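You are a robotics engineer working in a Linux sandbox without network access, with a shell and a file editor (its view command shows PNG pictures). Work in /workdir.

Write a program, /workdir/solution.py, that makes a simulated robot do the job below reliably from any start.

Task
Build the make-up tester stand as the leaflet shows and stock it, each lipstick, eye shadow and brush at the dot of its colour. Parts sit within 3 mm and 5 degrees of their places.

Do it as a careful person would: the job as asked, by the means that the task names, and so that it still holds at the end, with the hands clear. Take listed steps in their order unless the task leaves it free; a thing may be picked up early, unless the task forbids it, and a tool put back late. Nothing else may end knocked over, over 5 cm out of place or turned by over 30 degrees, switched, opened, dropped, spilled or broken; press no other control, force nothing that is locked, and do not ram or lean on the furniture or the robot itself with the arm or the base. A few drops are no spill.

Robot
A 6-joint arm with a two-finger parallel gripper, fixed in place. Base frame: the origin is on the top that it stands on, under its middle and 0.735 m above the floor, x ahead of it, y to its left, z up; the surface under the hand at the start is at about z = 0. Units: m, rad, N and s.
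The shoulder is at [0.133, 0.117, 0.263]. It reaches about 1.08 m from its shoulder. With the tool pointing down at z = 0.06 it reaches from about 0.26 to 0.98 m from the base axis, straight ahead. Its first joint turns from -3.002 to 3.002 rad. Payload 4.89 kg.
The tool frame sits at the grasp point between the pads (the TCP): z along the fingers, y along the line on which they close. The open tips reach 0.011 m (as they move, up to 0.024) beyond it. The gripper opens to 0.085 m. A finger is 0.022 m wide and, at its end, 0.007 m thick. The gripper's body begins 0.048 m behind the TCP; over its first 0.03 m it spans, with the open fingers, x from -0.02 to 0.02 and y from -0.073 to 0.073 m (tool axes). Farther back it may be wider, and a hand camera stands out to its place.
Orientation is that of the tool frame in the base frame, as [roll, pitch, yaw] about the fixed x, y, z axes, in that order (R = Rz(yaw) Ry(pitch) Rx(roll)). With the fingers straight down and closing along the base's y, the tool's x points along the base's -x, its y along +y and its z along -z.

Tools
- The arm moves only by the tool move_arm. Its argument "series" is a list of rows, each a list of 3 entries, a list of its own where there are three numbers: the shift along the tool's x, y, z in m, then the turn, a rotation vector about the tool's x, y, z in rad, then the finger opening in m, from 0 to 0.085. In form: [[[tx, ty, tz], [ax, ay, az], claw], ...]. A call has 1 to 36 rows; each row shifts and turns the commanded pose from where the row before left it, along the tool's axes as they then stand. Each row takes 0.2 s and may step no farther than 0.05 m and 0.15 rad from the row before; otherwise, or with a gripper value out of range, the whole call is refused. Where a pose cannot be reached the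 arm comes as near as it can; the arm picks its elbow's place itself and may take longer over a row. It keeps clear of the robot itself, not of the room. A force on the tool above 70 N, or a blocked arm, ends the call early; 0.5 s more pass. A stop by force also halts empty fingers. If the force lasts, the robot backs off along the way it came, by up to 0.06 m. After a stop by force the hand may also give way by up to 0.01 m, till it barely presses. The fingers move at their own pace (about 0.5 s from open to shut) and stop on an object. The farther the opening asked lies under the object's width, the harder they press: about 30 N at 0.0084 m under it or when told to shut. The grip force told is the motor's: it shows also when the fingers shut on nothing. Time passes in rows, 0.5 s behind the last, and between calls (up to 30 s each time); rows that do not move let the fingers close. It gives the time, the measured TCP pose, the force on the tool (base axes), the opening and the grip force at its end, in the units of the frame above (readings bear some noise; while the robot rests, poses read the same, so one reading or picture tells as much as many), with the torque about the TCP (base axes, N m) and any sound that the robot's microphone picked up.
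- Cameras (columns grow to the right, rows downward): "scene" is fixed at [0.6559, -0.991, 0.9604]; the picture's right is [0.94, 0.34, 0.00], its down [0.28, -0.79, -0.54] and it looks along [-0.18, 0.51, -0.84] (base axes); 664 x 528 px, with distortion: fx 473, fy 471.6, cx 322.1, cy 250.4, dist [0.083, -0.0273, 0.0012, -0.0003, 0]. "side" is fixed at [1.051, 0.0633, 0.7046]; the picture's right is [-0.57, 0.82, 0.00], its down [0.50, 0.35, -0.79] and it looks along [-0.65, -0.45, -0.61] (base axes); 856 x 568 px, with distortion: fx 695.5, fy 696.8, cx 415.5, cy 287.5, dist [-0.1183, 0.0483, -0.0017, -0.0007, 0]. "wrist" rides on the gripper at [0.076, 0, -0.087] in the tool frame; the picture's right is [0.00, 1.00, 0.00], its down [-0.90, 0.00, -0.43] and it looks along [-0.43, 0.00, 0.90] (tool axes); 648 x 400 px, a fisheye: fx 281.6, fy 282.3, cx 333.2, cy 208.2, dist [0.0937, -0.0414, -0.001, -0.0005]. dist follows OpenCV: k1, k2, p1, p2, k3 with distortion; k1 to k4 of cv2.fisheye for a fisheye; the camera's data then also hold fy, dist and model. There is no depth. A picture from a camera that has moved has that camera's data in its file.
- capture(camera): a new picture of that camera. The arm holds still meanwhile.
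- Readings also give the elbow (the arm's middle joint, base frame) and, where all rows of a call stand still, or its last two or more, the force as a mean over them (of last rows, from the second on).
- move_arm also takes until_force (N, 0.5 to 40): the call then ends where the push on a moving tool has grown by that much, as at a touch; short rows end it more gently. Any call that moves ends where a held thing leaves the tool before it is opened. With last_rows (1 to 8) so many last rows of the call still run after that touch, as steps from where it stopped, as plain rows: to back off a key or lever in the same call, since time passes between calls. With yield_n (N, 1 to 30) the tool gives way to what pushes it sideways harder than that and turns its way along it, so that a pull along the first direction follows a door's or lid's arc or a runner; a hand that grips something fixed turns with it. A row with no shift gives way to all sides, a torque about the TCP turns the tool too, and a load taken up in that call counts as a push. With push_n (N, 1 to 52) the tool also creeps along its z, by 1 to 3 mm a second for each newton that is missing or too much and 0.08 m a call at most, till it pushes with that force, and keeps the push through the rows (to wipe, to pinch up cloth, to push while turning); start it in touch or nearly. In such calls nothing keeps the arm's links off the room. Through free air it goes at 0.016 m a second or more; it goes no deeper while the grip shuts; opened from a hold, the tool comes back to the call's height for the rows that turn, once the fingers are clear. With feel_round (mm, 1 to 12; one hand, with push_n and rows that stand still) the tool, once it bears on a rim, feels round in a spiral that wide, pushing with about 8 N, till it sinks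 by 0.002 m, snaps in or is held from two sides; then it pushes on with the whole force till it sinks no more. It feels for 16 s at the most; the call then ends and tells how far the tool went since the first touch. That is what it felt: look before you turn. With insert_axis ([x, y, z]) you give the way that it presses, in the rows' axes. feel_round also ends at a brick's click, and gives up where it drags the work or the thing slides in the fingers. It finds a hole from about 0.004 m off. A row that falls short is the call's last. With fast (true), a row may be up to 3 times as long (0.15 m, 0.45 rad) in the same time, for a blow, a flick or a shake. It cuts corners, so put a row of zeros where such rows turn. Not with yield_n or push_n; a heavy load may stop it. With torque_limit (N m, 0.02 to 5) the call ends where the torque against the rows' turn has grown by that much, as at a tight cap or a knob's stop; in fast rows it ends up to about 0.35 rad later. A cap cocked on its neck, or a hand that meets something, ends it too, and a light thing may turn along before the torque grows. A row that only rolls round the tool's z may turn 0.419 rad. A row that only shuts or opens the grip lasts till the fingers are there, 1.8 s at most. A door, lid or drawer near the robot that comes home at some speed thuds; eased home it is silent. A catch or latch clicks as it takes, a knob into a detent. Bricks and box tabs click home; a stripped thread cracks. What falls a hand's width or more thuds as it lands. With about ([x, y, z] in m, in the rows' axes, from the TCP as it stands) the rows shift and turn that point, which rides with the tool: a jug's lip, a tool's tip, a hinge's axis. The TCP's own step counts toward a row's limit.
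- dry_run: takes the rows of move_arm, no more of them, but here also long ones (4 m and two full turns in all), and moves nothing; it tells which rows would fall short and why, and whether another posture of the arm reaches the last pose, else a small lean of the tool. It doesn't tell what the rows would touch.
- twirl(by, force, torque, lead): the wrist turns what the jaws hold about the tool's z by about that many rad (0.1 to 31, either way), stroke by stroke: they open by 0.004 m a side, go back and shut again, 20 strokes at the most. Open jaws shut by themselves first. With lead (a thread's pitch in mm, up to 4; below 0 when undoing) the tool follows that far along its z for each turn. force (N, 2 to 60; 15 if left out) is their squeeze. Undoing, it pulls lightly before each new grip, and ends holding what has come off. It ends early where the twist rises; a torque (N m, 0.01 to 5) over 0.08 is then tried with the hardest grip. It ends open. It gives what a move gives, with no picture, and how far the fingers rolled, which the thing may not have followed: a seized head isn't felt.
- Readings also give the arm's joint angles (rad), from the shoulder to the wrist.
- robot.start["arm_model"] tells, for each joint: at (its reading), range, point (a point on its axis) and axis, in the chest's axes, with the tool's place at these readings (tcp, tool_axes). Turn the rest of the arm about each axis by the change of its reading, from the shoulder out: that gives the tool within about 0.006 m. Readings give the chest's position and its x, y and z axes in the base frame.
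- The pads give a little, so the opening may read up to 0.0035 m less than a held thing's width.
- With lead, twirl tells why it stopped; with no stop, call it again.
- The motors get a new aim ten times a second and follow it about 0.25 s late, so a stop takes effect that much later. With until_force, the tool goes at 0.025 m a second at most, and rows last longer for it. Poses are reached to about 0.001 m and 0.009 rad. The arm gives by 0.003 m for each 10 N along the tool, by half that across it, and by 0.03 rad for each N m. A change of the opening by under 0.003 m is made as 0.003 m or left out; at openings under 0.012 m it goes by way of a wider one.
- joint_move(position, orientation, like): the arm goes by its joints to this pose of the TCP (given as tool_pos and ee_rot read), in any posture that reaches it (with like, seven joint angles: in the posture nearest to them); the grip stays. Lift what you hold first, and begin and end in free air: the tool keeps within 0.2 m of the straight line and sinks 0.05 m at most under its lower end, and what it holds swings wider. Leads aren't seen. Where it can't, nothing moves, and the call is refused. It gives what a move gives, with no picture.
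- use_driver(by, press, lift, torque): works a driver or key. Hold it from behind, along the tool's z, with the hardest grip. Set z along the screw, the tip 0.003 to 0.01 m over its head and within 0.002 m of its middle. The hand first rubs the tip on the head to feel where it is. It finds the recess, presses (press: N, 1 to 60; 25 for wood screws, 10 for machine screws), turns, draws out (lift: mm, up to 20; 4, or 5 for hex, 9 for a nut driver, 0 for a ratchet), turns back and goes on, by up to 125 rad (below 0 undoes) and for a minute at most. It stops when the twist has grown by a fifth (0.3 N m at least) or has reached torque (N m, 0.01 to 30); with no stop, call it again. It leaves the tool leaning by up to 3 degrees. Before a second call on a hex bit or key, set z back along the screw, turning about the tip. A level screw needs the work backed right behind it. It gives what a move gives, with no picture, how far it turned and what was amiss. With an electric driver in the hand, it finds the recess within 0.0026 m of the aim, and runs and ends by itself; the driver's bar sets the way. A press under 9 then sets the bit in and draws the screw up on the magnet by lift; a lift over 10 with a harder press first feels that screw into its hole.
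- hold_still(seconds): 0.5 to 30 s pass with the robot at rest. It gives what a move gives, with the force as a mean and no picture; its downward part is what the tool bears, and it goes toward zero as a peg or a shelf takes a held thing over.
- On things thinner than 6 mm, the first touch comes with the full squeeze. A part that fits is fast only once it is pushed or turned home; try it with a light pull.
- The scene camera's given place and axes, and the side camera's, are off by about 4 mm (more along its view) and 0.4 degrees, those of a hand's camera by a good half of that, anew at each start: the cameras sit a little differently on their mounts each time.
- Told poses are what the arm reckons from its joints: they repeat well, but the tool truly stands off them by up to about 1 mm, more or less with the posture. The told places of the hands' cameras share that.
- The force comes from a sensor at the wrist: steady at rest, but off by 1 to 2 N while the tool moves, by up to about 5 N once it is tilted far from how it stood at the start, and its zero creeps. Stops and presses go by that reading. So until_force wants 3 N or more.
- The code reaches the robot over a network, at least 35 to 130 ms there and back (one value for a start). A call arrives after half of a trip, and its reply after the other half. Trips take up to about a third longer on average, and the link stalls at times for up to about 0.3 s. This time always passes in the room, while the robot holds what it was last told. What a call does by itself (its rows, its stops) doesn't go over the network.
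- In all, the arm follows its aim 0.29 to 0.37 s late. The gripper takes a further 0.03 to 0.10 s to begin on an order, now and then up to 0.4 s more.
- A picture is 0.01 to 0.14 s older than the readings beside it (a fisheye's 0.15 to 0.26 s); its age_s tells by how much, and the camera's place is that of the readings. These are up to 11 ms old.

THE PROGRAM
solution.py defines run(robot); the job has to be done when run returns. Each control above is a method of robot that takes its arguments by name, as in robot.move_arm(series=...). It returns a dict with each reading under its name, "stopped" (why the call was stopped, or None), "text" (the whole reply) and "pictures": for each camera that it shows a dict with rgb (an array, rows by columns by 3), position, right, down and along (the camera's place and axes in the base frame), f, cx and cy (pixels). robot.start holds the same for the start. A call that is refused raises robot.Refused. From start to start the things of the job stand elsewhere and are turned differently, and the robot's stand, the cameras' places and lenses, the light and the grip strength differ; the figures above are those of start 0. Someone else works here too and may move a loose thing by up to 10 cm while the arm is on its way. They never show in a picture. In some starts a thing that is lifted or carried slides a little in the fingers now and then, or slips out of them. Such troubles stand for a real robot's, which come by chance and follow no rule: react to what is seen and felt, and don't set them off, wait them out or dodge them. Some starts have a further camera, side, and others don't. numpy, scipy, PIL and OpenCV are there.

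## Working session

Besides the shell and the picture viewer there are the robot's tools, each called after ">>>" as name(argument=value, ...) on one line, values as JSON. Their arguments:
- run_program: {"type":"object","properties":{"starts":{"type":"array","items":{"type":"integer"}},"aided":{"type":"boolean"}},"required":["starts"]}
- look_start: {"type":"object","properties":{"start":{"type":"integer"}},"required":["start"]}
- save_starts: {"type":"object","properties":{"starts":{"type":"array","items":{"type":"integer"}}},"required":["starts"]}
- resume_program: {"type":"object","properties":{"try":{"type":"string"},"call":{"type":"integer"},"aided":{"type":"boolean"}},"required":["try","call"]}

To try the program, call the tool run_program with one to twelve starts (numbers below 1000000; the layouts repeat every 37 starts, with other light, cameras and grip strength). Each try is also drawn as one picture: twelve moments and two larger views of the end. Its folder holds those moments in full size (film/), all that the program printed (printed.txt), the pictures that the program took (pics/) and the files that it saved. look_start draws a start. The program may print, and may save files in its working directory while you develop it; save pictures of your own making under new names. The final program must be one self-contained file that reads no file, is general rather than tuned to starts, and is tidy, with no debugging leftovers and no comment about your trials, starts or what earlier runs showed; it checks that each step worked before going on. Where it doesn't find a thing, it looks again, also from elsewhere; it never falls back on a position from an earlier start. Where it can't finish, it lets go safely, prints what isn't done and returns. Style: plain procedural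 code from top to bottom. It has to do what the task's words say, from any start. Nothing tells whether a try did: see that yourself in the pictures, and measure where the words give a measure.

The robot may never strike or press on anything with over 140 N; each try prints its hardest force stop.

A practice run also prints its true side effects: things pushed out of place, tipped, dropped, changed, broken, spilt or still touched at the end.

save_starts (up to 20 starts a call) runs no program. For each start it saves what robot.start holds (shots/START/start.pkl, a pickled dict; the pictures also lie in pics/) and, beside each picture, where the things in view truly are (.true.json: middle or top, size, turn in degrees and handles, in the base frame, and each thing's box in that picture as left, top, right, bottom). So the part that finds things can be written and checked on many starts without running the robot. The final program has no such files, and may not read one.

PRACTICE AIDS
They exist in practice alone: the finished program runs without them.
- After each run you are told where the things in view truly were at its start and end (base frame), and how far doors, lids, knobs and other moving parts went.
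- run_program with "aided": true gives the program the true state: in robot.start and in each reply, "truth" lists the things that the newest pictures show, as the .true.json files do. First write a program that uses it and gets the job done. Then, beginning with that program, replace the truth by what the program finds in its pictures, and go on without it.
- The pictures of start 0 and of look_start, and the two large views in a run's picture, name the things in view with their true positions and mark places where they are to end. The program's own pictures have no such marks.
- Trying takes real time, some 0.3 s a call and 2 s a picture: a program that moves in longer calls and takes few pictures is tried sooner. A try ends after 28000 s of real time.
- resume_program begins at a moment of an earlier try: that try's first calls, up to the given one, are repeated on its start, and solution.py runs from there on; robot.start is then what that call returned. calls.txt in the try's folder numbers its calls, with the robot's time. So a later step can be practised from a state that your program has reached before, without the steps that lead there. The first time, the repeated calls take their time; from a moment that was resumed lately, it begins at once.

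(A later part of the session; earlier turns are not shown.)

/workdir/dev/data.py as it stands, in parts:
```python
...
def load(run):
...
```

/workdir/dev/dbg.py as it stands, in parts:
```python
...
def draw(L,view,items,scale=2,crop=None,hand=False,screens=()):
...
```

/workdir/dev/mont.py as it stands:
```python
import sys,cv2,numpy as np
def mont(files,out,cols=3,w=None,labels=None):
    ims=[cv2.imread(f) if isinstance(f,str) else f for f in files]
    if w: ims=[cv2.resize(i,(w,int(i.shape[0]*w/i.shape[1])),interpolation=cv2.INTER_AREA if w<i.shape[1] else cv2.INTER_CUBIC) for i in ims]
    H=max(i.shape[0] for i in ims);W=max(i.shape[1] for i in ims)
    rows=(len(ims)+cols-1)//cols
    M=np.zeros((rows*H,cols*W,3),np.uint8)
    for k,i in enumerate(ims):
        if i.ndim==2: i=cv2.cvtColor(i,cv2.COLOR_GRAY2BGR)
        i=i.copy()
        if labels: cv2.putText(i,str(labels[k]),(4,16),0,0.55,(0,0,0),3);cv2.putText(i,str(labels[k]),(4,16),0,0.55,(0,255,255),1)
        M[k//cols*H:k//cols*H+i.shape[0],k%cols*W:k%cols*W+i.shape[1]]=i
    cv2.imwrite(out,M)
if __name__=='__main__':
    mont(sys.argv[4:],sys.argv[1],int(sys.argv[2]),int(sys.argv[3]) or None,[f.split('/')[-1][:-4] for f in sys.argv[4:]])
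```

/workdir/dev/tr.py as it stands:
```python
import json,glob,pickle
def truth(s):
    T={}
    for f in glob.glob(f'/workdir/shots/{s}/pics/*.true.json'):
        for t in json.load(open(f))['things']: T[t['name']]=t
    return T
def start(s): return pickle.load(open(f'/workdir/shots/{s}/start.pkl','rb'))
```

```bash
cd /workdir; cat src/i_grip.py src/j_work.py src/k_leaflet.py src/y_start.py dev/exp3.py dev/hooks.py
```

```text
# ------------------------------------------------------------------ choosing a grip

# For each kind, in millimetres and best first: the pairs of faces (their turn about z, and the width between
# them), the places of the pads along x and along z, and how far the thing is drawn out of and led into a seat.
GRIPS = {"leaflet": ([(0, 3), (np.pi, 3)], (0, 40, -40), (290,), 10, 10),
         "riser": ([(0, 30)], (0, 25, -25, 50, -50), (20, 23, 25), 15, 6),
         "lipstick": ([(0, 17.6)], (0,), (28, 32, 24), 18, 14.2),
         "shadow": ([(0, 36)], (0,), (17,), 12, 6),
         "post": ([(0, 14), (np.pi / 2, 18)], (0,), (105, 120, 85, 65), 28, 20),
         "mirror": ([(0, 3)], (0, 25, -25), (86, 72), 30, 114),
         "header": ([(0, 22)], (0, 20, -20, 40, -40, 58, -58, 75, -75), (20, 25), 18, 12),
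         "brush": ([(0, 10.4)], (0,), (66, 55, 44), 28, 20)}


def grips(thing):
    """The ways to hold a thing, best first: their cost, the tool's pose in the thing's frame, and the width."""
    faces, alongs, heights, _, _ = GRIPS[thing.kind]
    own, found = thing.shape.blocks, []
    for (face, (spin, width)), x, (rank, z), depth, tilt in product(enumerate(faces), alongs, enumerate(heights),
                                                                    (9, 4, -1), range(-90, 91, 15)):
        axes = turn(Z * spin) @ turn(Y * np.radians(tilt)) @ DOWN
        point = np.array([x * MM, own[0, 1], z * MM])
        tool = pose_of(point + axes[:, 2] * (depth * MM - tip_reach(width * MM)), axes)
        cost = 0.3 * face + abs(x) / 60 + 0.15 * rank + (9 - depth) / 10 + (tilt / 45) ** 2 + 0.1 * (tilt != 0)
        found.append((cost, tool, width * MM, placed(tool, hand_blocks(width * MM + 0.002)[2:])))
    free = clearance(np.array([grip[3] for grip in found]), own)
    return sorted([grip[:3] for grip, gap in zip(found, free) if gap > 0.002], key=lambda grip: grip[0])


def likenesses(thing):
    """The turns about its z axis that leave a thing the same."""
    return [upright(0, 0, 0, yaw) for yaw in np.arange(0, 6.28, thing.period or np.pi / 12)]


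def backed(pose, distance):
    return shifted(pose, -distance * pose[:3, 2])


def stand_off(thing, pose, tool):
    """How far the hand must back off from a grip for its finger tips to be clear of the thing."""
    local = carried(inverse(tool) @ pose, thing.points)
    return 0.025 + 0.014 - local[np.abs(local[:, 0]) < 0.02, 2].min()


def best_access(job, thing, pose, tool, width, rise):
    """Of the hand poses that hold a thing at a pose with this grip, the best one: cost, likeness and opening."""
    options = [(like, pose @ like @ tool) for like in likenesses(thing)]
    floor = placed(upright(*pose[:2, 3], bottom_of(placed(pose, thing.shape.blocks))), [block(400, 400, (-20, 0))])
    ground = np.vstack([obstacles(job, [thing])] + [floor] * int(pose[2, 3] < 0.01))
    options = [option for option, free in zip(options, room([o[1] for o in options], width + 0.006, ground)) if free > 0.0012]
    if not options:
        return None
    away = stand_off(thing, np.eye(4), tool)
    ways = [[hand] + [backed(hand, away * s) for s in (0.25, 0.6, 1)] + [shifted(hand, Z * rise * s) for s in (0.5, 1)]
            for _, hand in options]
    others = [t for t in standing(job, [thing, job.base]) if not (t.done and t.kind == "riser")]
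    world, choices = np.vstack([ROBOT_STAND, blocks_of(others)]), []
    for side, extra in ((0.007, 0), (0.003, 0.25)):
        free = room([p for way in ways for p in way], width + 2 * side, world).reshape(len(ways), -1).min(1)
        for (like, hand), way, gap in zip(options, ways, free):
            if gap > 0.0008:
                cost = extra + 2 * max(0, 1 - gap / 0.009) ** 2 + strain(hand) + 0.04 * effort(job.hand, hand)
                choices.append((cost, like, width + 2 * side, way))
    for cost, like, opening, way in sorted(choices, key=lambda choice: choice[0]):
        if room(way, opening, ground).min() > 0.0008:
            return cost, like, opening
    return None


def strain(pose):
    """A cost that grows as the joints near their limits."""
    joints = joints_at(pose)
    return (np.maximum(0, 1 - np.minimum(joints - JOINT_LOW, JOINT_HIGH - joints) / 0.3) ** 2).sum() * 0.5


def plan_carry(job, thing, target, lead_in):
    """The best grip with which a thing can be both taken and set down at a target pose, or None."""
    best = None
    for cost, tool, width in grips(thing):
        if best is not None and cost > best.cost - 0.15:
            break
        take = best_access(job, thing, thing.pose, tool, width, GRIPS[thing.kind][3] * MM)
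        put = take and best_access(job, thing, target, tool, width, lead_in + 0.012)
        if put and (best is None or cost + take[0] + put[0] < best.cost):
            best = SimpleNamespace(cost=cost + take[0] + put[0], tool=take[1] @ tool, width=width, opening=take[2],
                                   spin=put[1] @ inverse(take[1]), release=put[2])
    return best


# ------------------------------------------------------------------ taking a part

def seat_of(job, part):
    """Where a part belongs, given how the things that are to hold it stand."""
    pose = job.base.pose @ part.seat
    if part.kind == "lipstick":
        holes = carried(job.riser.pose, np.outer(RISER_HOLES, X * MM))
        pose[:2, 3] = holes[length(holes - pose[:3, 3]).argmin(), :2]
    if part.kind in ("mirror", "header"):
        left, right = (carried(post.pose, Z * 0.13) for post in job.posts)
        pose = upright(*(left + right)[:2] / 2, pose[2, 3], np.arctan2(right[1] - left[1], right[0] - left[0]))
    return pose


def depth_of(part):
    return GRIPS[part.kind][4] * MM


def holds(job, width):
    return job.reading["finger_gap"] > max(width - 0.0045, 0.0008) and job.reading["finger_gap"] < width + 0.0025


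def side_view(job, pose, point):
    """A picture of a point with the hand turned as at a pose, but from another side than from there; or None."""
    ahead = length(point - carried(pose, job.camera[:3, 3]))
    world, load = obstacles(job), load_blocks(job)
    for back in (0.03, 0.06, 0.09, 0.13):
        places = [pose @ pose_of((x * (ahead + back), y * (ahead + back), -back))
                  for x, y in ((-0.5, 0), (-0.3, 0.4), (-0.3, -0.4), (0, 0.5), (0, -0.5))]
        for place, free in zip(places, room(places, job.gap, world, load)):
            if free > 0.012 and travel(job, place):
                return snapshot(job)
    return view_from_above(job, point, 0.26)


def come_near(job, part, target):
    """Bring the open hand to just before a part, and measure the part from there. Returns the plan, or None."""
    plan = plan_carry(job, part, target, depth_of(part))
    if plan is None:
        return None
    job.gap = max(plan.opening, 0.05)
    start = backed(part.pose @ plan.tool, stand_off(part, np.eye(4), plan.tool))
    view = side_view(job, start, middle_of(part))
    if view is None or not confirm(job, [view], part):
        part.pose = None
        return None
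    check_neighbours(job, [view], middle_of(part))
    plan = plan_carry(job, part, target, depth_of(part))
    if plan is None:
        return None
    job.gap = plan.opening
    if not travel(job, backed(part.pose @ plan.tool, stand_off(part, np.eye(4), plan.tool))):
        return None
    views = [view, snapshot(job)]
    if not confirm(job, views[1:], part) or not confirm(job, views, part):
        part.pose = None
        return None
    note("plan", part.name, plan.cost, np.degrees(angle_between(plan.tool[:3, 2], -Z)), plan.tool[:3, 3] * 1000, plan.opening, "at", part.pose[:3, 3] * 1000, part.pose[:2, 2])
    return plan


def take(job, part, plan):
    """Close in on a part, grip it and lift it clear; says whether it is in the hand."""
    grip, start = part.pose @ plan.tool, job.hand
    away = stand_off(part, np.eye(4), plan.tool)
    move(job, [backed(grip, away)])
    stop = move(job, [backed(grip, 0.004)], until_force=5) or move(job, [grip], until_force=5)
    if not stop:
        move(job, gap=plan.width - 0.009, rest=4)
    note("grip", stop, (inverse(grip) @ job.hand)[:3, 3] * 1000, job.reading["finger_gap"], job.reading["grasp_force"], job.reading["wrist_force"])
    if stop or not holds(job, plan.width):
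        move(job, gap=plan.opening, rest=3)
        move(job, [start], step=0.015)
        return False
    hold = inverse(job.hand) @ part.pose
    off_middle = carried(hold, carried(plan.tool, np.zeros(3)))[1]
    job.load, job.hold = part, shifted(hold, -Y * off_middle)
    rise = GRIPS[part.kind][3] * MM
    move(job, [shifted(job.hand, Z * rise)], step=0.008)
    note("lifted", job.reading["finger_gap"], job.reading["wrist_force"])
    return holds(job, plan.width)


# ------------------------------------------------------------------ setting a part in its place

def measure_hold(job, view, sure_height):
    """Measure how the part sits in the fingers; it may have slid down or turned between the pads."""
    part, across = job.load, job.hand[:3, 1]
    guess, pivot = job.hand @ job.hold, inverse(job.hold)[:3, 3]
    axes = np.array([unit(np.cross(across, Z)), across, Z]).T
    kept = fit_shape([view], part.shape, guess, [0.001, 0.001, 0.0001, 0.004, 0.004, 0.004], axes=axes, pivot=pivot)
    slid = fit_shape([view], part.shape, guess, [0.001, 0.001, 0.0001 if sure_height else 0.008, 0.004, 0.08, 0.004],
                     axes=axes, pivot=pivot, reaches=(24, 16, 10, 6, 4, 3, 2, 2))
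    fit = slid if slid.share > kept.share + 0.12 else kept
    for f in (kept, slid):
        note("hold", (f.pose - guess)[:3, 3] @ axes * 1000, np.degrees(turn_of(f.pose[:3, :3] @ guess[:3, :3].T) @ axes), f.share, f.support)
    job.hold = inverse(job.hand) @ fit.pose


def measure_hosts(job, views, part):
    """Measure the base and whatever else is to hold a part; says whether the base is where it was."""
    hosts = [job.base] + {"lipstick": [job.riser], "mirror": job.posts, "header": job.posts}.get(part.kind, [])
    for host in hosts:
        screens = screens_for(job, host, views)
        lean, shift = (0.02, 0.0005) if host.kind == "post" else (1e-4, 0.003)
        fit = fit_shape(views, host.shape, host.pose, [shift, shift, 1e-4, lean, lean, 0.015], screens,
                        reaches=(8, 5, 3, 2, 2))
        note("host", host.name, (fit.pose - host.pose)[:3, 3] * 1000, np.degrees(turn_of(fit.pose[:3, :3] @ host.pose[:3, :3].T)), fit.share, fit.support)
        if fit.share > 0.35:
            settle(job, host, fit.pose)
        elif host is job.base and (fit.share > 0 or part.kind != "lipstick"):
            return False
    return True


def find_base(job):
    for distance in (0.36, 0.45):
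        if find_again(job, views_of(job, job.base.pose[:3, 3], distance), job.base, 0.15):
            return
    job.base.pose = None
    find_from_afar(job, job.base)


def held_over(job, seat, height):
    """The hand's pose at which the part in it is this high over a seat."""
    return shifted(seat, Z * height) @ inverse(job.hold)


def height_over(job, seat):
    return (job.hand @ job.hold)[2, 3] - seat[2, 3]


def aim(job, part, plan):
    """Carry the part over its seat and measure both from there; returns the seat, or None."""
    for _ in range(3):
        above = held_over(job, seat_of(job, part) @ plan.spin, depth_of(part) + 0.014)
        views = []
        if part.kind in ("mirror", "header"):
            for side in (-1, 1):
                if travel(job, above @ pose_of((-0.09, side * 0.045, -0.05))):
                    views.append(snapshot(job))
        if not travel(job, above) or not holds(job, plan.width):
            return None
        view = snapshot(job)
        measure_hold(job, view, False)
        if measure_hosts(job, views or [view], part):
            return seat_of(job, part) @ plan.spin
        find_base(job)
    return None


def insert(job, part, plan):
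    """Lead the part into its seat; says whether it is down on the seat's floor."""
    depth = depth_of(part)
    seat = aim(job, part, plan)
    for attempt in range(5 if seat is not None else 0):
        for height in (0.008, 0.004)[attempt > 0:]:
            move(job, [held_over(job, seat, depth + height)])
        note("over", (inverse(seat) @ job.hand @ job.hold)[:3, 3] * 1000)
        stop = move(job, [held_over(job, seat, -0.005)], until_force=4)
        left = height_over(job, seat)
        note("touch", stop, (inverse(seat) @ job.hand @ job.hold)[:3, 3] * 1000, job.reading["wrist_force"], job.reading["ft_torque"])
        if left > depth - 0.0025 and attempt % 2:
            stop = move(job, rest=3, push_n=10, feel_round=3, insert_axis=(-Z @ job.hand[:3, :3]).tolist())
            note("felt", stop, (inverse(seat) @ job.hand @ job.hold)[:3, 3] * 1000)
            left = height_over(job, seat)
        if 0.002 < left < depth - 0.0025:
            stop = move(job, [shifted(job.hand, -Z * (left + 0.006))], until_force=12)
            left = height_over(job, seat)
            note("pushed", stop, left * 1000, job.reading["wrist_force"])
        if not holds(job, plan.width):
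            return False
        if left < 0.002:
            return True
        on_rim = left > depth - 0.0025
        job.hold = inverse(job.hand) @ shifted(job.hand @ job.hold, Z * (depth - left) * on_rim)
        move(job, [shifted(job.hand, Z * (depth + 0.007 - height_over(job, seat)))], step=0.008)
        view = snapshot(job)
        measure_hold(job, view, on_rim)
        if not measure_hosts(job, [view], part):
            seat = aim(job, part, plan)
            if seat is None:
                return False
        seat = seat_of(job, part) @ plan.spin
    return False


def let_go(job, opening):
    """Open the fingers a little and draw them back from the part."""
    part = job.load
    part.pose = job.hand @ job.hold
    away = stand_off(part, part.pose, job.hand)
    move(job, gap=opening, rest=4)
    job.load = None
    move(job, [backed(job.hand, away)], step=0.012)


def put_in(job, part):
    """Do one step of the leaflet; says whether the part is seen in its place."""
    for _ in range(5):
        if part.pose is None:
            survey(job, [part])
        if part.pose is None:
            return False
        plan = come_near(job, part, seat_of(job, part))
        if plan is None or not take(job, part, plan):
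            job.load = None
            continue
        if not insert(job, part, plan):
            return False
        let_go(job, plan.release)
        part.done = True
        part.pose[2, 3] = seat_of(job, part)[2, 3]
        ok = confirm(job, [snapshot(job)], part)
        note("PLACED", part.name, ok, (inverse(job.base.pose @ part.seat) @ part.pose)[:3, 3] * 1000, part.pose[:2, 2])
        return True
    return False


# ------------------------------------------------------------------ the leaflet

def in_shoulders_way(job, pose):
    sweep = np.array([arm_blocks([swing, 0, 1, 1, 1, 0])[:2] for swing in np.arange(-2.4, 1.1, 0.1)])
    return clearance(sweep, placed(pose, job.leaflet.shape.blocks)).min() < 0.02


def look_at_leaflet(job):
    """Measure the leaflet with the hand camera; returns the views."""
    leaflet = job.leaflet
    for _ in range(3):
        views, last, leaflet.pose = views_of(job, carried(leaflet.pose, (0.1, 0, 0.12)), 0.4), leaflet.pose, None
        find_things(job, views, [leaflet], middle_of(leaflet, last), 0.3)
        if leaflet.pose is not None:
            return views
        find_from_afar(job, leaflet)
    return []


def slide_leaflet(job, choose_target):
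    """Take the leaflet by its upper edge and move it, just off the table, to the pose that a function picks."""
    leaflet = job.leaflet
    for _ in range(4):
        views = look_at_leaflet(job)
        target = choose_target(job, views)
        if target is None or apart(target, leaflet.pose)[0] < 0.012:
            return
        plan = plan_carry(job, leaflet, target, 0)
        if plan is None:
            return
        grip, goal = leaflet.pose @ plan.tool, target @ plan.tool
        away, opening = stand_off(leaflet, leaflet.pose, grip), 0.03
        job.gap = opening
        if not travel(job, backed(grip, away)):
            return
        if not move(job, [grip], until_force=5):
            move(job, gap=0, rest=4)
            note("leaflet gap", job.reading["finger_gap"], job.reading["wrist_force"])
            if job.reading["finger_gap"] > 0.0004:
                goal = shifted(job.hand, goal[:3, 3] - grip[:3, 3])
                stop = move(job, [shifted(job.hand, Z * 0.006), shifted(goal, Z * 0.006)], step=0.012)
                note("carried", stop, job.reading["wrist_force"], job.reading["finger_gap"])
                move(job, [shifted(job.hand, -Z * 0.006)], step=0.003)
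                leaflet.pose = job.hand @ inverse(plan.tool)
        move(job, gap=opening, rest=3)
        move(job, [backed(job.hand, away)], step=0.02)


def place_aside(job, views):
    """The nearest free pose along the table at which the leaflet is out of the shoulder's sweep."""
    leaflet, pose = job.leaflet, job.leaflet.pose
    if not in_shoulders_way(job, shifted(pose, 0.01 * unit(pose[:3, 3] - SHOULDER) * (1, 1, 0))):
        return None
    along = pose[:3, 0] * np.sign(pose[:3, 0] @ (pose[:3, 3] - SHOULDER))
    back = unit(pose[:3, 1] * (1, 1, 0))
    small = [part for part in job.parts if part.kind in ("lipstick", "shadow") and part.pose is None]
    find_things(job, views[:1], small, pose[:3, 3] + 0.3 * along, 0.15)
    world, choices = np.vstack([ROBOT_STAND, blocks_of(standing(job, [leaflet]))]), []
    for slant in (0.45, 0.8, 0.2):
        way = [shifted(pose, (along + slant * back) * d) for d in np.arange(0.02, 0.26, 0.01)]
        last = next((i for i, station in enumerate(way) if not in_shoulders_way(job, station)), len(way) - 1)
        choices.append((clearance(placed(way[:last + 1], leaflet.shape.blocks), world, 0.008).min(), way[last]))
    for part in small:
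        part.pose = None
    return max(choices, key=lambda choice: choice[0])[1]


def place_back(job, _):
    """The free pose that is nearest to where the leaflet stood."""
    back = unit(job.leaflet_home[:3, 1] * (1, 1, 0))
    choices = [shifted(job.leaflet_home, back * d) for d in (0.012, 0.02, 0.03, 0.04)]
    free = clearance(placed(choices, job.leaflet.shape.blocks), blocks_of(standing(job, [job.leaflet])), 0.005)
    return choices[free.argmax()]


# ------------------------------------------------------------------ the job

def start_job(robot):
    job = SimpleNamespace(robot=robot, gap=OPEN, mount=np.eye(4), load=None, hold=None, cruise=0.17,
                          leaflet=make_leaflet(), base=make_base(), parts=make_parts(), leaflet_home=None)
    job.riser, job.posts = job.parts[0], [part for part in job.parts if part.kind == "post"]
    job.things = [job.leaflet, job.base] + job.parts
    note_reading(job, robot.start)
    job.camera = inverse(job.hand) @ make_view(robot.start["pictures"]["wrist"]).told
    return job
def run(robot):
    job = start_job(robot)
    try:
        find_from_afar(job, job.leaflet); find_from_afar(job, job.base)
        if in_shoulders_way(job, job.leaflet.pose):
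            job.leaflet_home = job.leaflet.pose
            slide_leaflet(job, place_aside)
            note('leaflet', job.leaflet_home[:3, 3], job.leaflet.pose[:3, 3])
        calibrate(job)
        survey(job, job.parts)
        job.cruise = 0.095
        for part in job.parts:
            note("=====", part.name)
            if not put_in(job, part):
                note("FAILED", part.name); break
        if job.leaflet_home is not None and job.load is None:
            slide_leaflet(job, place_back)
    finally:
        save()


import pickle, time as _time
LOG = []
def _r(x):
    if isinstance(x, np.ndarray): return np.round(x, 4).tolist()
    if isinstance(x, (float, np.floating)): return round(float(x), 4)
    return x
JOB = [None]
NOTES = open('notes.txt', 'w')
def note(*a):
    print(f"{JOB[0].reading['t']:6.1f}" if JOB[0] else '', *[_r(x) for x in a], file=NOTES, flush=True)
_snapshot, _start_job, _move = snapshot, start_job, move
def snapshot(job):
    v = _snapshot(job); import sys
    LOG.append(dict(tag=sys._getframe(1).f_code.co_name + '<' + sys._getframe(2).f_code.co_name, hand=job.hand, gap=v.gap, t=job.reading['t'], load=job.load and job.load.name, hold=job.hold,
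                    poses={t.name: t.pose for t in job.things}, done=[t.name for t in job.parts if t.done], holders={t.name: t.holder for t in job.parts}))
    v.number = len(LOG) - 1
    return v
def start_job(robot):
    JOB[0] = _start_job(robot); return JOB[0]
def move(job, poses=(), *a, **k):
    stop = _move(job, poses, *a, **k)
    if stop and 'until_force' not in k and 'push_n' not in k: note('STOPPED', stop)
    elif len(poses) and not stop and 'push_n' not in k and apart(job.hand, poses[-1])[0] > 0.003: note('SHORT', apart(job.hand, poses[-1]), job.reading['joint angles'], job.reading['text'][:200].replace('\n', ' '))
    return stop
def save():
    job = JOB[0]
    pickle.dump(dict(log=LOG, mount=job.mount, poses={t.name: t.pose for t in job.things}), open('log.pkl', 'wb'))
```

```bash
cd /workdir; cat dev/dbg.py dev/data.py dev/edit.py dev/t11.py dev/t8.py; ls runs runs/009*; cat runs/009*/printed.txt | tail -40; grep -n "post" runs/009*/notes.txt | cut -c1-220 | tail -40
```

```text
import json, glob, os, sys, pickle
import numpy as np, cv2
sys.path.insert(0,'/workdir/dev')
from mont import mont
from tr import truth, start
def lib(*parts):
    src=''.join(open(f).read() for f in sorted(glob.glob('/workdir/src/*.py')) if not parts or os.path.basename(f)[0] in parts)
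    g={'__name__':'lib'}; exec(compile(src,'/workdir/dev/_lib.py','exec'),g); open('/workdir/dev/_lib.py','w').write(src); return g
def draw(L,view,items,scale=2,crop=None,hand=False,screens=()):
    im=cv2.resize(np.clip(view.image[...,::-1],0,255).astype(np.uint8),None,fx=scale,fy=scale,interpolation=cv2.INTER_CUBIC)
    allp=[]
    for shape,pose in items:
        m=L['match_edges'](view,shape,pose,screens,2); e=L['edge_errors'](m,pose)
        px=L['project'](view,L['carried'](pose,m.places)); allp.append(px)
        for p,ee,w in zip(px,e,m.weights):
            cv2.circle(im,tuple(np.round(((p+.5)*scale-.5)*8).astype(int)),8,(0,255,0) if abs(ee)<0.8 and w>0.3 else (0,0,255),-1,cv2.LINE_AA,3)
    if hand:
        pts=L['block_points'](L['hand_blocks'](view.gap)[:-3],0.003)
        for p in L['project'](view,L['carried'](view.hand,pts)):
            if p[0]>0: im[min(max(int(p[1]*scale),0),im.shape[0]-1),min(int(p[0]*scale),im.shape[1]-1)]=(255,255,0)
    if crop:
        P=np.vstack(allp); c=(P.min(0)+P.max(0))/2 if len(P) else view.middle
        w,h=crop; x=int(np.clip(c[0]*scale-w/2,0,im.shape[1]-w)); y=int(np.clip(c[1]*scale-h/2,0,im.shape[0]-h)); im=im[y:y+h,x:x+w]
    return im
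def pics(run):
    return sorted(glob.glob(f'/workdir/runs/{run}/pics/*_wrist.png'))[1:]
def picture(f):
    p=json.load(open(f[:-4]+'.json')); p['rgb']=cv2.imread(f)[...,::-1].copy(); return p
from dbg import *
import time,re
L=lib(); globals().update({k:v for k,v in L.items() if not k.startswith('__')})
def nt(*a): print(*[np.round(x,3) if isinstance(x,(np.ndarray,float,np.floating)) else x for x in a])
L['note']=lambda *a:None
from fake import Fake
S8=[0,1,7,12,4,3,9,24,33,5,15]
def load(run):
    s=int(run.split('start')[1]); D=pickle.load(open(f'/workdir/runs/{run}/log.pkl','rb'))
    P=sorted(glob.glob(f'/workdir/runs/{run}/pics/*_wrist.png'))[1:]
    job=start_job(Fake(s%37,L)); job.mount=D['mount']
    job.leaflet.pose=D['poses']['leaflet']; job.base.pose=D['poses']['base']
    assert len(P)==len(D['log']),(len(P),len(D['log']))
    class Lazy(dict):
        def __missing__(s,i):
            e=D['log'][i]; s[i]=make_view(picture(P[i]),job.mount,e['hand'],e['gap']); s[i].file=P[i]; return s[i]
    return job,D,Lazy()
def visits(run):
    job,D,V=load(run)
    N=[l for l in open(f'/workdir/runs/{run}/notes.txt') if ' visit ' in l]
    ts=[float(l.split()[0]) for l in N]+[1e9]; pl=[np.array(eval(l.split('visit')[1])) for l in N]
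    return job,[(p,[V[i] for i,e in enumerate(D['log']) if a<e['t']<=b+0.05 and e['t']>a+0.1]) for p,a,b in zip(pl,ts,ts[1:])]
def tpose(T,name):
    n={'riser':'lipstick riser'}.get(name,name)
    if n not in T: return None
    t=T[n]; m=t.get('middle') or t.get('centre'); return np.array(m),t
if __name__=='__main__': print(list(truth(0).values())[1])
def sub(path, old, new, count=1):
    path='/workdir/'+path; s=open(path).read(); assert old in s, (path, old[:70]); open(path,'w').write(s.replace(old,new) if count==0 else s.replace(old,new,count))
def cut(path, a, b, new=''):
    path='/workdir/'+path; s=open(path).read(); i=s.index(a); j=s.index(b,i) if b else len(s); open(path,'w').write(s[:i]+new+s[j:])
from data import *
import multiprocessing as mp
rows,POS=pickle.load(open('/tmp/t8.pkl','rb'))
def one(s):
    job,D,V=load(f'008_start{s}'); out=[]
    for t in job.things: t.pose=POS[s][t.name]
    for t in job.parts:
        if t.kind in('post','brush'): job.holders.append(placed(upright(*t.pose[:2,3],0,yaw_of(job.parts[14].pose)),[block(27,27,(0,25))]))
    for t in job.parts:
        if t.pose is None: continue
        t0=time.time(); target=job.base.pose@t.seat
        plan=plan_carry(job,t,target,GRIPS[t.kind][4]*MM)
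        if plan is None: out.append(f'{t.name}:NONE({time.time()-t0:.0f}s)')
        else:
            tilt=np.degrees(angle_between(plan.tool[:3,2],-Z))
            if plan.cost>1.0: out.append(f'{t.name}:{plan.cost:.1f}/{tilt:.0f}d({time.time()-t0:.0f}s)')
        t.pose=target; t.done=True
    print(s,out,flush=True)
mp.Pool(2).map(one,S8,1)
from data import *
import multiprocessing as mp
def ref(T,name):
    n={'riser':'lipstick riser'}.get(name,name)
    if n in T: return [np.array(T[n]['centre'][:2])]
    e=np.array(T['eye brush']['centre'][:2]); u=unit(np.array(T['blush brush']['centre'][:2])-e); v=np.array([-u[1],u[0]])
    if 'post' in name: return [e-0.055*u,e-0.105*u]
    if name=='mirror': return [e+0.06*v]
def one(s):
    job,vs=visits(f'008_start{s}'); T=truth(s); rows=[]; out=[]
    def nn(*a):
        if a[0]=='sight':
            r=ref(T,a[1]); err=-1 if r is None else min(length(a[2][:2]-q) for q in r)*1000
            rows.append((s,a[1],err,*a[3:]))
    L['note']=nn; t0=time.time()
    for place,views in vs: find_things(job,views,job.parts,place,0.24)
    for t in job.parts:
        r=ref(T,t.name)
        if t.pose is None: out.append(t.name+':none')
        elif r is not None:
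            err=min(length(middle_of(t)[:2]-q) for q in r)*1000
            if err>2 or not is_upright(t.pose): out.append(f'{t.name}:{err:.1f}'+('' if is_upright(t.pose) else 'F'))
        elif not is_upright(t.pose): out.append(t.name+':F')
    print(s,round(time.time()-t0),out,'z',[int(round(t.pose[2,3]*1000)) for t in job.parts if t.pose is not None and t.kind not in('lipstick','shadow')],flush=True)
    return rows,{t.name:t.pose for t in job.things}
if __name__=='__main__':
    R=mp.Pool(2).map(one,S8,1); rows=sum([r[0] for r in R],[]); pickle.dump((rows,{s:r[1] for s,r in zip(S8,R)}),open('/tmp/t8.pkl','wb'))
    for kind in ('riser','lipstick','shadow','post','mirror','header','brush'):
        A=np.array([r[2:] for r in rows if r[1].endswith(kind)])
        tr=A[(A[:,0]<2.5)&(A[:,1]>0.9)]; fa=A[(A[:,0]>8)]
        print(kind,len(tr),'true score/proof/share/count min',tr[:,2:].min(0).round(2),'med',np.median(tr[:,2:],0).round(2))
        if len(fa): print('   false top',fa[np.argsort(-fa[:,3]*fa[:,4])[:3],1:].round(2).tolist())
runs:
003_start0
004_start0
005_start33
006_start33
007_start15
007_start33
007_start4
008_start0
008_start1
008_start12
008_start15
008_start17
008_start24
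008_start3
008_start33
008_start4
008_start5
008_start7
008_start9
009_start7

runs/009_start7:
calls.txt
film
film.png
log.pkl
notes.txt
pics
printed.txt
solution.py
64:  41.2 sight left post [0.3274, -0.8441, 0.0714] 1.0 0.5515 0.5618 0.5911 0.5935
65:  41.2 sight left post [0.3284, -0.795, 0.0694] 1.0 0.4211 0.5963 0.4134 0.4134
66:  41.2 sight left post [0.3219, -0.6866, 0.07] 1.0 0.1913 0.2525 0.3658 0.3658
67:  41.2 sight right post [0.3274, -0.8441, 0.0714] 1.0 0.5515 0.5618 0.5911 0.5935
68:  41.2 sight right post [0.3284, -0.795, 0.0694] 1.0 0.4211 0.5963 0.4134 0.4134
69:  41.2 sight right post [0.3219, -0.6866, 0.07] 1.0 0.1913 0.2525 0.3658 0.3658
321: 471.1 ===== left post
322: 478.0 confirm left post [0.2992, -0.1673, 0.6894] 0.7478 0.5775 0.4963
323: 481.1 confirm left post [-0.3949, -1.2108, -2.2789] 0.267 0.8248 0.7533
324: 481.1 confirm left post [-0.263, 2.1247, 0.9923] 0.469 0.4904 0.4273
325: 481.1 plan left post 0.0516 0.0 [0.0, 0.0, 120.4804] 0.028 at [327.0098, -843.5381, 3.7827] [0.0015, -0.0017]
333: 506.5 confirm left post [-0.3791, -1.6128, 0.1364] 0.247 0.7065 0.6432
334: 506.5 PLACED left post True [-2.2308, 0.4619, 0.1364] [0.0031, 0.0034]
335: 506.5 ===== right post
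336: 512.4 confirm right post [-6.3724, -7.6046, -1.2559] 0.5914 0.6217 0.5561
339: 515.6 confirm right post [4.728, -2.5861, 0.0482] 0.3802 0.7746 0.6658
340: 515.6 confirm right post [-4.8221, 1.9492, -0.5224] 0.3788 0.517 0.4533
341: 515.6 plan right post 0.07 0.0 [0.0, 0.0, 120.4804] 0.028 at [322.0385, -803.5063, 0.6674] [0.0103, -0.0061]
343: 538.1 confirm right post [1.8118, 2.004, 0.1128] 0.6689 0.6885 0.5915
344: 541.2 confirm right post [-0.9412, -1.0535, 1.3202] 0.2586 0.8115 0.7388
345: 541.2 confirm right post [-0.2788, 1.8281, 2.2002] 0.4365 0.6751 0.6049
346: 541.2 plan right post 0.0617 0.0 [0.0, 0.0, 120.4804] 0.028 at [322.6303, -800.7278, 4.3006] [0.0039, -0.0005]
382: 590.0 FAILED right post
```

```bash
cd /workdir; sed -n 321,382p runs/009*/notes.txt | cut -c1-260; cat > dev/show.py <<'E'
from data import *
# usage: show.py run name idx... : overlays of a thing at its logged (next) pose
run,name=sys.argv[1:3]; job,D,V=load(run); t=[x for x in job.things if x.name==name][0]
ims=[]
for a in sys.argv[3:]:
    i=int(a); e=D['log'][min(i+1,len(D['log'])-1)]; pose=D['log'][i]['hand']@D['log'][i]['hold'] if D['log'][i]['load']==name else e['poses'][name]
    ims.append(draw(L,V[i],[(t.shape,pose)],3,(560,560)))
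cv2.imwrite('/workdir/v/a.png',np.vstack([np.hstack(ims[i:i+3]+[ims[0]*0]*(3-len(ims[i:i+3]))) for i in range(0,len(ims),3)]))
E
python3 - <<'E'
import pickle
D=pickle.load(open('/workdir/runs/009_start7/log.pkl','rb'))
for i,e in enumerate(D['log']):
    if e['t']>470: print(i,e['t'],e['tag'],e['load'])
E
```

```text
 471.1 ===== left post
 478.0 confirm left post [0.2992, -0.1673, 0.6894] 0.7478 0.5775 0.4963
 481.1 confirm left post [-0.3949, -1.2108, -2.2789] 0.267 0.8248 0.7533
 481.1 confirm left post [-0.263, 2.1247, 0.9923] 0.469 0.4904 0.4273
 481.1 plan left post 0.0516 0.0 [0.0, 0.0, 120.4804] 0.028 at [327.0098, -843.5381, 3.7827] [0.0015, -0.0017]
 488.8 grip None [-0.0932, 0.5253, -0.2382] 0.0144 31.9 [0.7, -0.2, 0.7]
 490.6 lifted 0.0141 [1.4, -0.6, -4.4]
 498.2 hold [-0.6585, -0.1084, -0.0083] [-0.076, -0.007, 0.0149] 0.5312 0.3409
 498.2 hold [6.5798, -0.4642, -0.1408] [-0.1038, -3.2343, 0.0044] 0.7688 0.4877
 498.2 host base [-0.2654, 0.0193, -0.0034] [0.0, 0.0, -0.0642] 0.9113 0.1471
 500.9 over [0.1222, 0.2628, 23.7444]
 502.8 touch stopped in row 2: the force on the tool changed by as much as was asked; the commanded pose now lies on the row's line, as far along as the tool got [-0.6218, 0.0671, 1.9444] [0.5, -0.9, 1.3] [0.01, 0.09, 0.01]
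 506.5 confirm left post [-0.3791, -1.6128, 0.1364] 0.247 0.7065 0.6432
 506.5 PLACED left post True [-2.2308, 0.4619, 0.1364] [0.0031, 0.0034]
 506.5 ===== right post
 512.4 confirm right post [-6.3724, -7.6046, -1.2559] 0.5914 0.6217 0.5561
 512.4 sight eye brush [0.3311, -0.7483, 0.0684] 1.0 0.4365 0.6665 0.7398 0.5688
 512.4 neighbour eye brush True
 515.6 confirm right post [4.728, -2.5861, 0.0482] 0.3802 0.7746 0.6658
 515.6 confirm right post [-4.8221, 1.9492, -0.5224] 0.3788 0.517 0.4533
 515.6 plan right post 0.07 0.0 [0.0, 0.0, 120.4804] 0.028 at [322.0385, -803.5063, 0.6674] [0.0103, -0.0061]
 527.7 grip None [0.0312, -0.2714, 0.036] 0.0183 37.6 [0.1, 0.2, 2.3]
 538.1 confirm right post [1.8118, 2.004, 0.1128] 0.6689 0.6885 0.5915
 541.2 confirm right post [-0.9412, -1.0535, 1.3202] 0.2586 0.8115 0.7388
 541.2 confirm right post [-0.2788, 1.8281, 2.2002] 0.4365 0.6751 0.6049
 541.2 plan right post 0.0617 0.0 [0.0, 0.0, 120.4804] 0.028 at [322.6303, -800.7278, 4.3006] [0.0039, -0.0005]
 548.6 grip None [0.9826, 0.2574, -0.9214] 0.0141 32.2 [2.0, -0.4, 3.7]
 550.5 lifted 0.0141 [0.9, -0.3, -0.5]
 557.9 hold [0.8745, -0.273, 0.0151] [-0.116, 0.0652, 0.0125] 0.8655 0.5361
 557.9 hold [-1.1425, -0.2901, 1.2086] [-0.0711, 0.4916, 0.0142] 0.866 0.5429
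 557.9 host base [-0.6739, 0.0573, -0.0029] [0.0, 0.0, -0.1904] 0.7711 0.3132
 560.6 over [0.7773, -0.1561, 23.5513]
 562.4 touch stopped in row 2: the force on the tool changed by as much as was asked; the commanded pose now lies on the row's line, as far along as the tool got [-0.0465, -0.7944, 2.6537] [1.6, -1.1, 1.1] [-0.02, 0.08, 0.0]
 563.5 pushed stopped in row 2: the force on the tool changed by as much as was asked; the commanded pose now lies on the row's line, as far along as the tool got 2.5569 [0.7, -1.4, 1.9]
 565.4 hold [-0.1474, -0.1346, 0.0056] [0.0292, 0.0335, -0.0093] 0.8067 0.4996
 565.4 hold [-3.2889, -0.1257, 0.2507] [0.0228, 1.5111, -0.0117] 0.7827 0.4907
 565.4 host base [0.2207, -0.056, -0.0031] [0.0, 0.0, -0.0071] 0.8879 0.3584
 566.8 over [-0.1278, -0.0865, 23.6599]
 568.6 touch stopped in row 2: the force on the tool changed by as much as was asked; the commanded pose now lies on the row's line, as far along as the tool got [-0.3812, 0.0384, 2.3747] [1.1, -0.5, 1.9] [-0.07, 0.1, 0.0]
 569.8 pushed stopped in row 2: the force on the tool changed by as much as was asked; the commanded pose now lies on the row's line, as far along as the tool got 2.2797 [1.4, -1.3, 1.9]
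 571.6 hold [0.0522, -0.1992, 0.0076] [-0.0171, 0.0479, -0.0077] 0.8162 0.5178
 571.6 hold [-1.4058, -0.1255, 0.732] [0.0043, 0.4109, -0.0082] 0.821 0.5208
 571.6 host base [0.0256, -0.1086, -0.0058] [0.0, 0.0, 0.049] 0.7525 0.3057
 573.0 over [-0.2279, 0.3342, 23.6841]
 574.9 touch stopped in row 2: the force on the tool changed by as much as was asked; the commanded pose now lies on the row's line, as far along as the tool got [-0.386, -0.2484, 2.1775] [1.6, -0.5, 2.1] [0.0, 0.12, 0.01]
 576.0 pushed stopped in row 2: the force on the tool changed by as much as was asked; the commanded pose now lies on the row's line, as far along as the tool got 2.1813 [1.4, -1.2, 1.9]
 577.9 hold [0.5439, -0.0906, 0.0116] [-0.0214, 0.0469, -0.0005] 0.6748 0.4331
 577.9 hold [-2.1428, -0.2668, 1.3998] [-0.0977, 0.8118, 0.0047] 0.8315 0.5523
 577.9 host base [-0.259, -0.0845, -0.0009] [0.0, 0.0, -0.1346] 0.8527 0.3353
 579.3 over [0.9768, 0.717, 23.8815]
 581.2 touch stopped in row 2: the force on the tool changed by as much as was asked; the commanded pose now lies on the row's line, as far along as the tool got [-0.0871, -0.6626, 3.4837] [1.2, 0.0, 2.3] [0.02, 0.18, 0.0]
 582.3 pushed stopped in row 2: the force on the tool changed by as much as was asked; the commanded pose now lies on the row's line, as far along as the tool got 3.3837 [1.4, -0.1, 2.1]
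 584.0 hold [0.036, 0.5076, 0.0074] [-0.0405, 0.0408, -0.0023] 0.853 0.5283
 584.0 hold [-1.2828, 0.4794, 0.3361] [-0.0544, 0.4721, -0.0061] 0.762 0.5743
 584.0 host base [0.4807, 0.0727, -0.0037] [0.0, 0.0, 0.1546] 0.8138 0.3264
 585.4 over [-0.3798, -0.2465, 24.292]
 587.2 touch stopped in row 2: the force on the tool changed by as much as was asked; the commanded pose now lies on the row's line, as far along as the tool got [-1.1373, 0.0523, 3.3061] [0.8, -1.6, 1.6] [-0.1, 0.18, 0.0]
 588.3 pushed stopped in row 2: the force on the tool changed by as much as was asked; the commanded pose now lies on the row's line, as far along as the tool got 3.1061 [1.2, -1.4, 1.5]
 590.0 hold [0.2856, -0.4229, 0.0104] [0.0003, 0.0556, -0.003] 0.7394 0.4635
 590.0 hold [-2.4535, -0.4627, 0.8138] [-0.0168, 1.1029, -0.0069] 0.7264 0.5692
 590.0 host base [-0.5387, 0.2835, 0.0025] [0.0, -0.0, -0.0435] 0.7039 0.2768
 590.0 FAILED right post
67 471.1 put_in<run None
68 478.0 side_view<come_near None
69 481.1 come_near<put_in None
70 498.2 aim<insert left post
71 506.5 put_in<run None
72 512.4 side_view<come_near None
73 515.6 come_near<put_in None
74 538.1 side_view<come_near None
75 541.2 come_near<put_in None
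76 557.9 aim<insert right post
77 565.4 insert<put_in right post
78 571.6 insert<put_in right post
79 577.9 insert<put_in right post
80 584.0 insert<put_in right post
81 590.0 insert<put_in right post
```

```bash
cd /workdir; python3 dev/show.py 009_start7 "right post" 72 73 74 75 76 77
```

```text
Traceback (most recent call last):
  File "/workdir/dev/show.py", line 7, in <module>
    ims.append(draw(L,V[i],[(t.shape,pose)],3,(560,560)))
               ~~~~^^^^^^^^^^^^^^^^^^^^^^^^^^^^^^^^^^^^^
  File "/workdir/dev/dbg.py", line 13, in draw
    m=L['match_edges'](view,shape,pose,screens,2); e=L['edge_errors'](m,pose)
  File "/workdir/dev/_lib.py", line 543, in match_edges
    places, pixels, normals, contrast, steps = edge_strength(view, shape, pose, screens, reach)
                                               ~~~~~~~~~~~~~^^^^^^^^^^^^^^^^^^^^^^^^^^^^^^^^^^^
  File "/workdir/dev/_lib.py", line 527, in edge_strength
    seen = in_sight(view, carried(pose, places), screens)
  File "/workdir/dev/_lib.py", line 485, in in_sight
    screens = np.vstack([screens, placed(view.hand, hand_blocks(view.gap)[:-3])])
ValueError: all the input array dimensions except for the concatenation axis must match exactly, but along dimension 1, the array at index 0 has size 0 and the array at index 1 has size 16
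```

View /workdir/v/a.png

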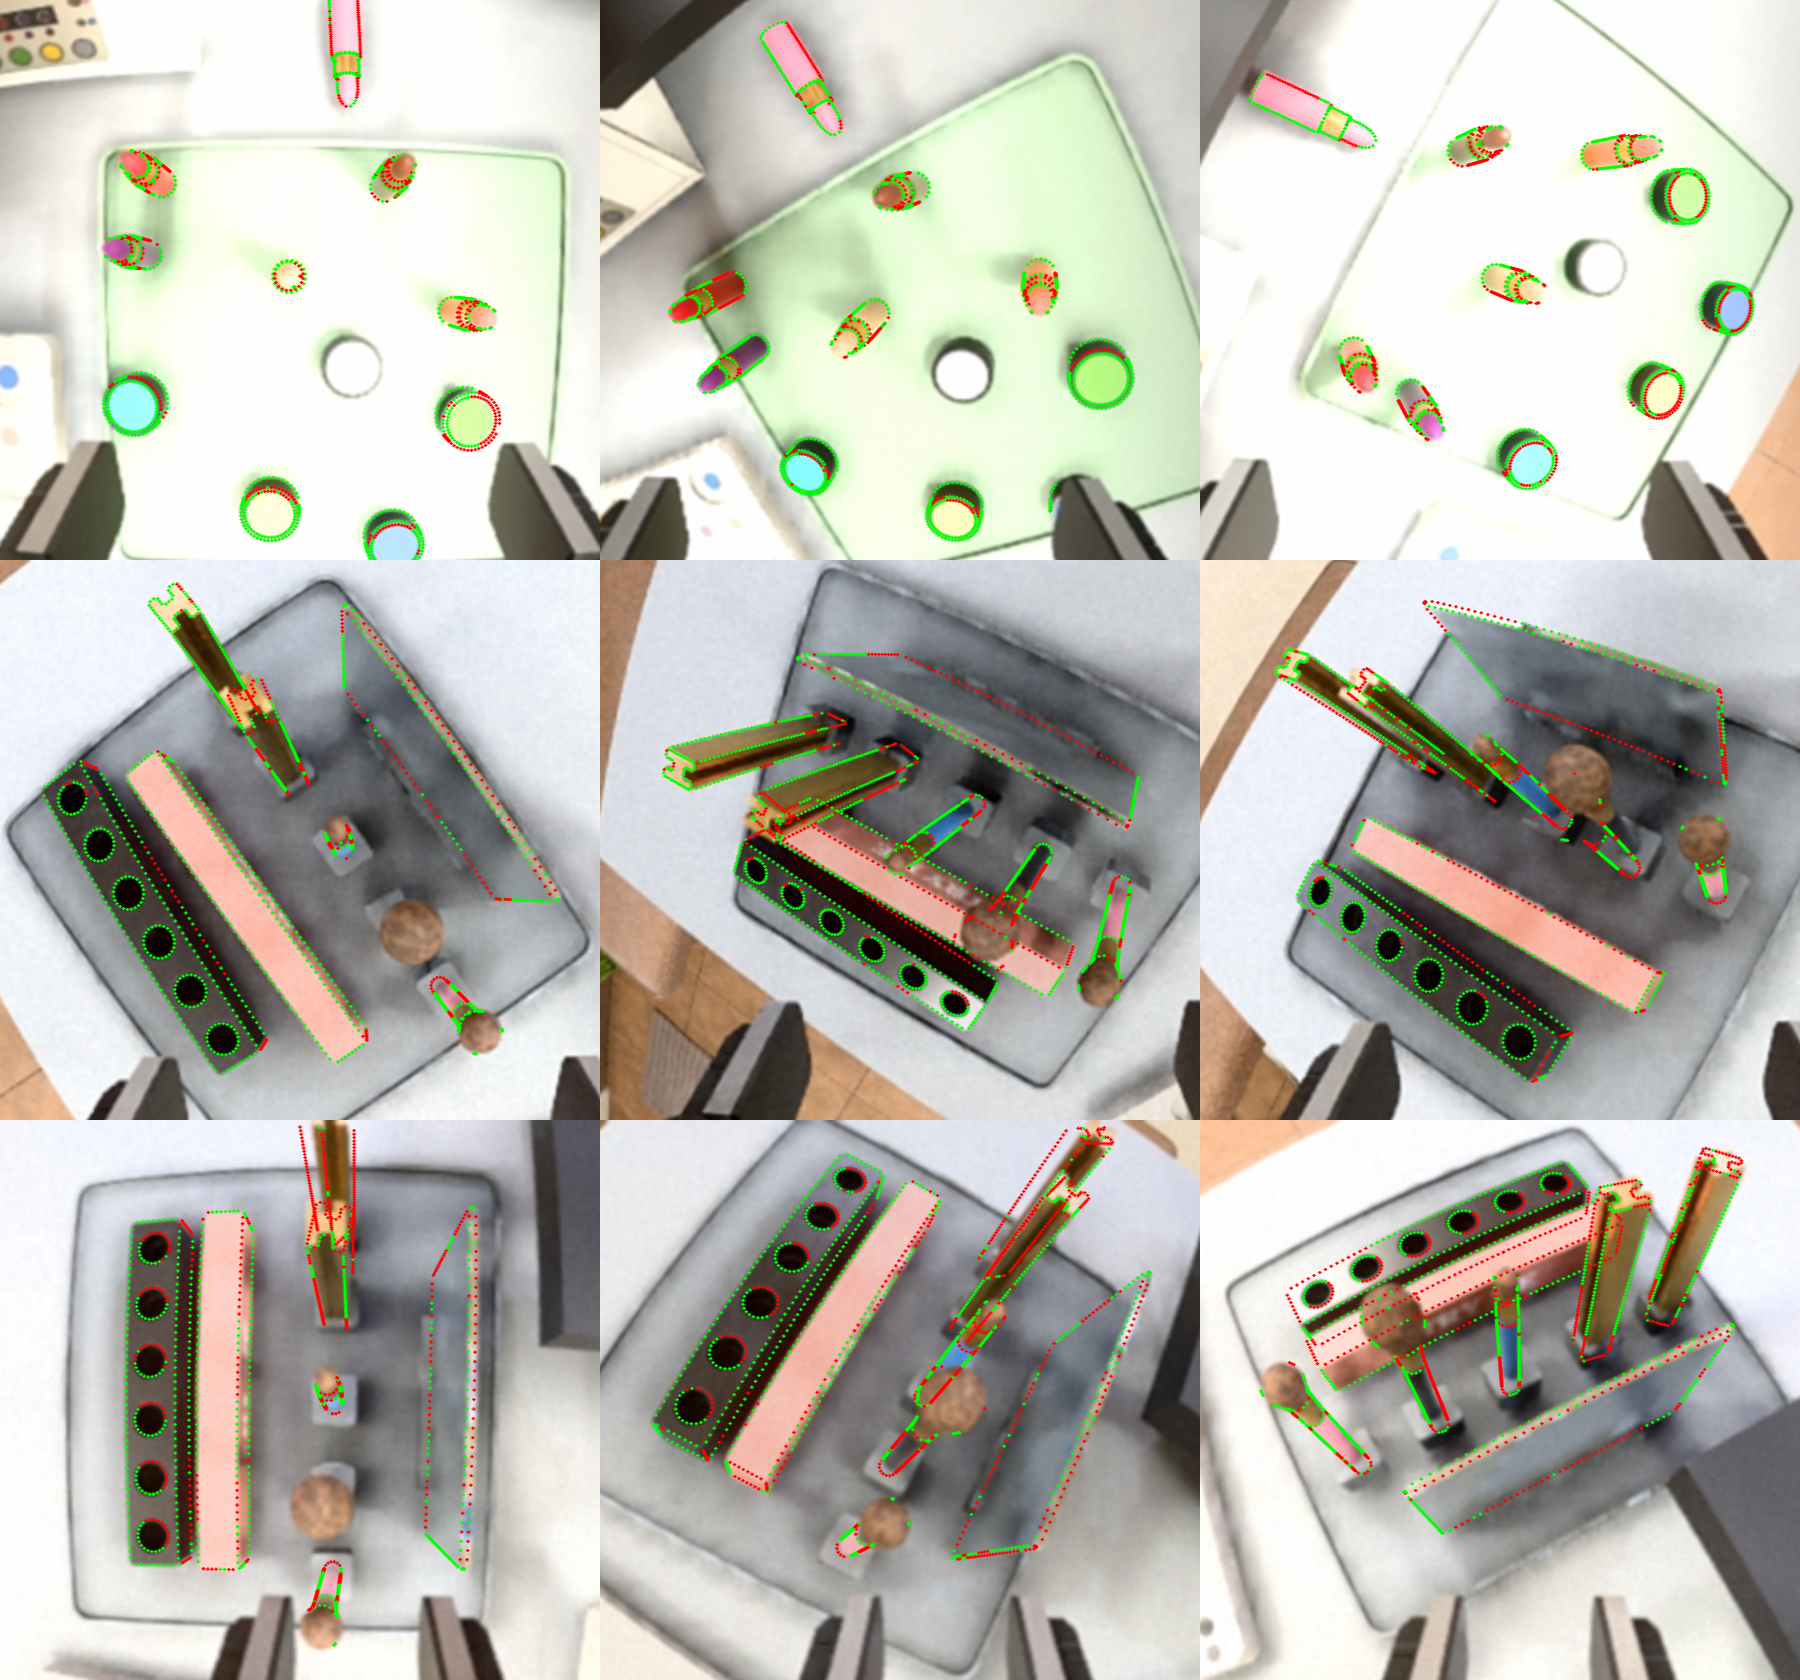

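```bash
cd /workdir; sed -i 's/screens=()):/screens=np.empty((0,16))):/' dev/dbg.py; python3 dev/show.py 009_start7 "right post" 72 73 74 75 76 77
```

```text
(no output)
```

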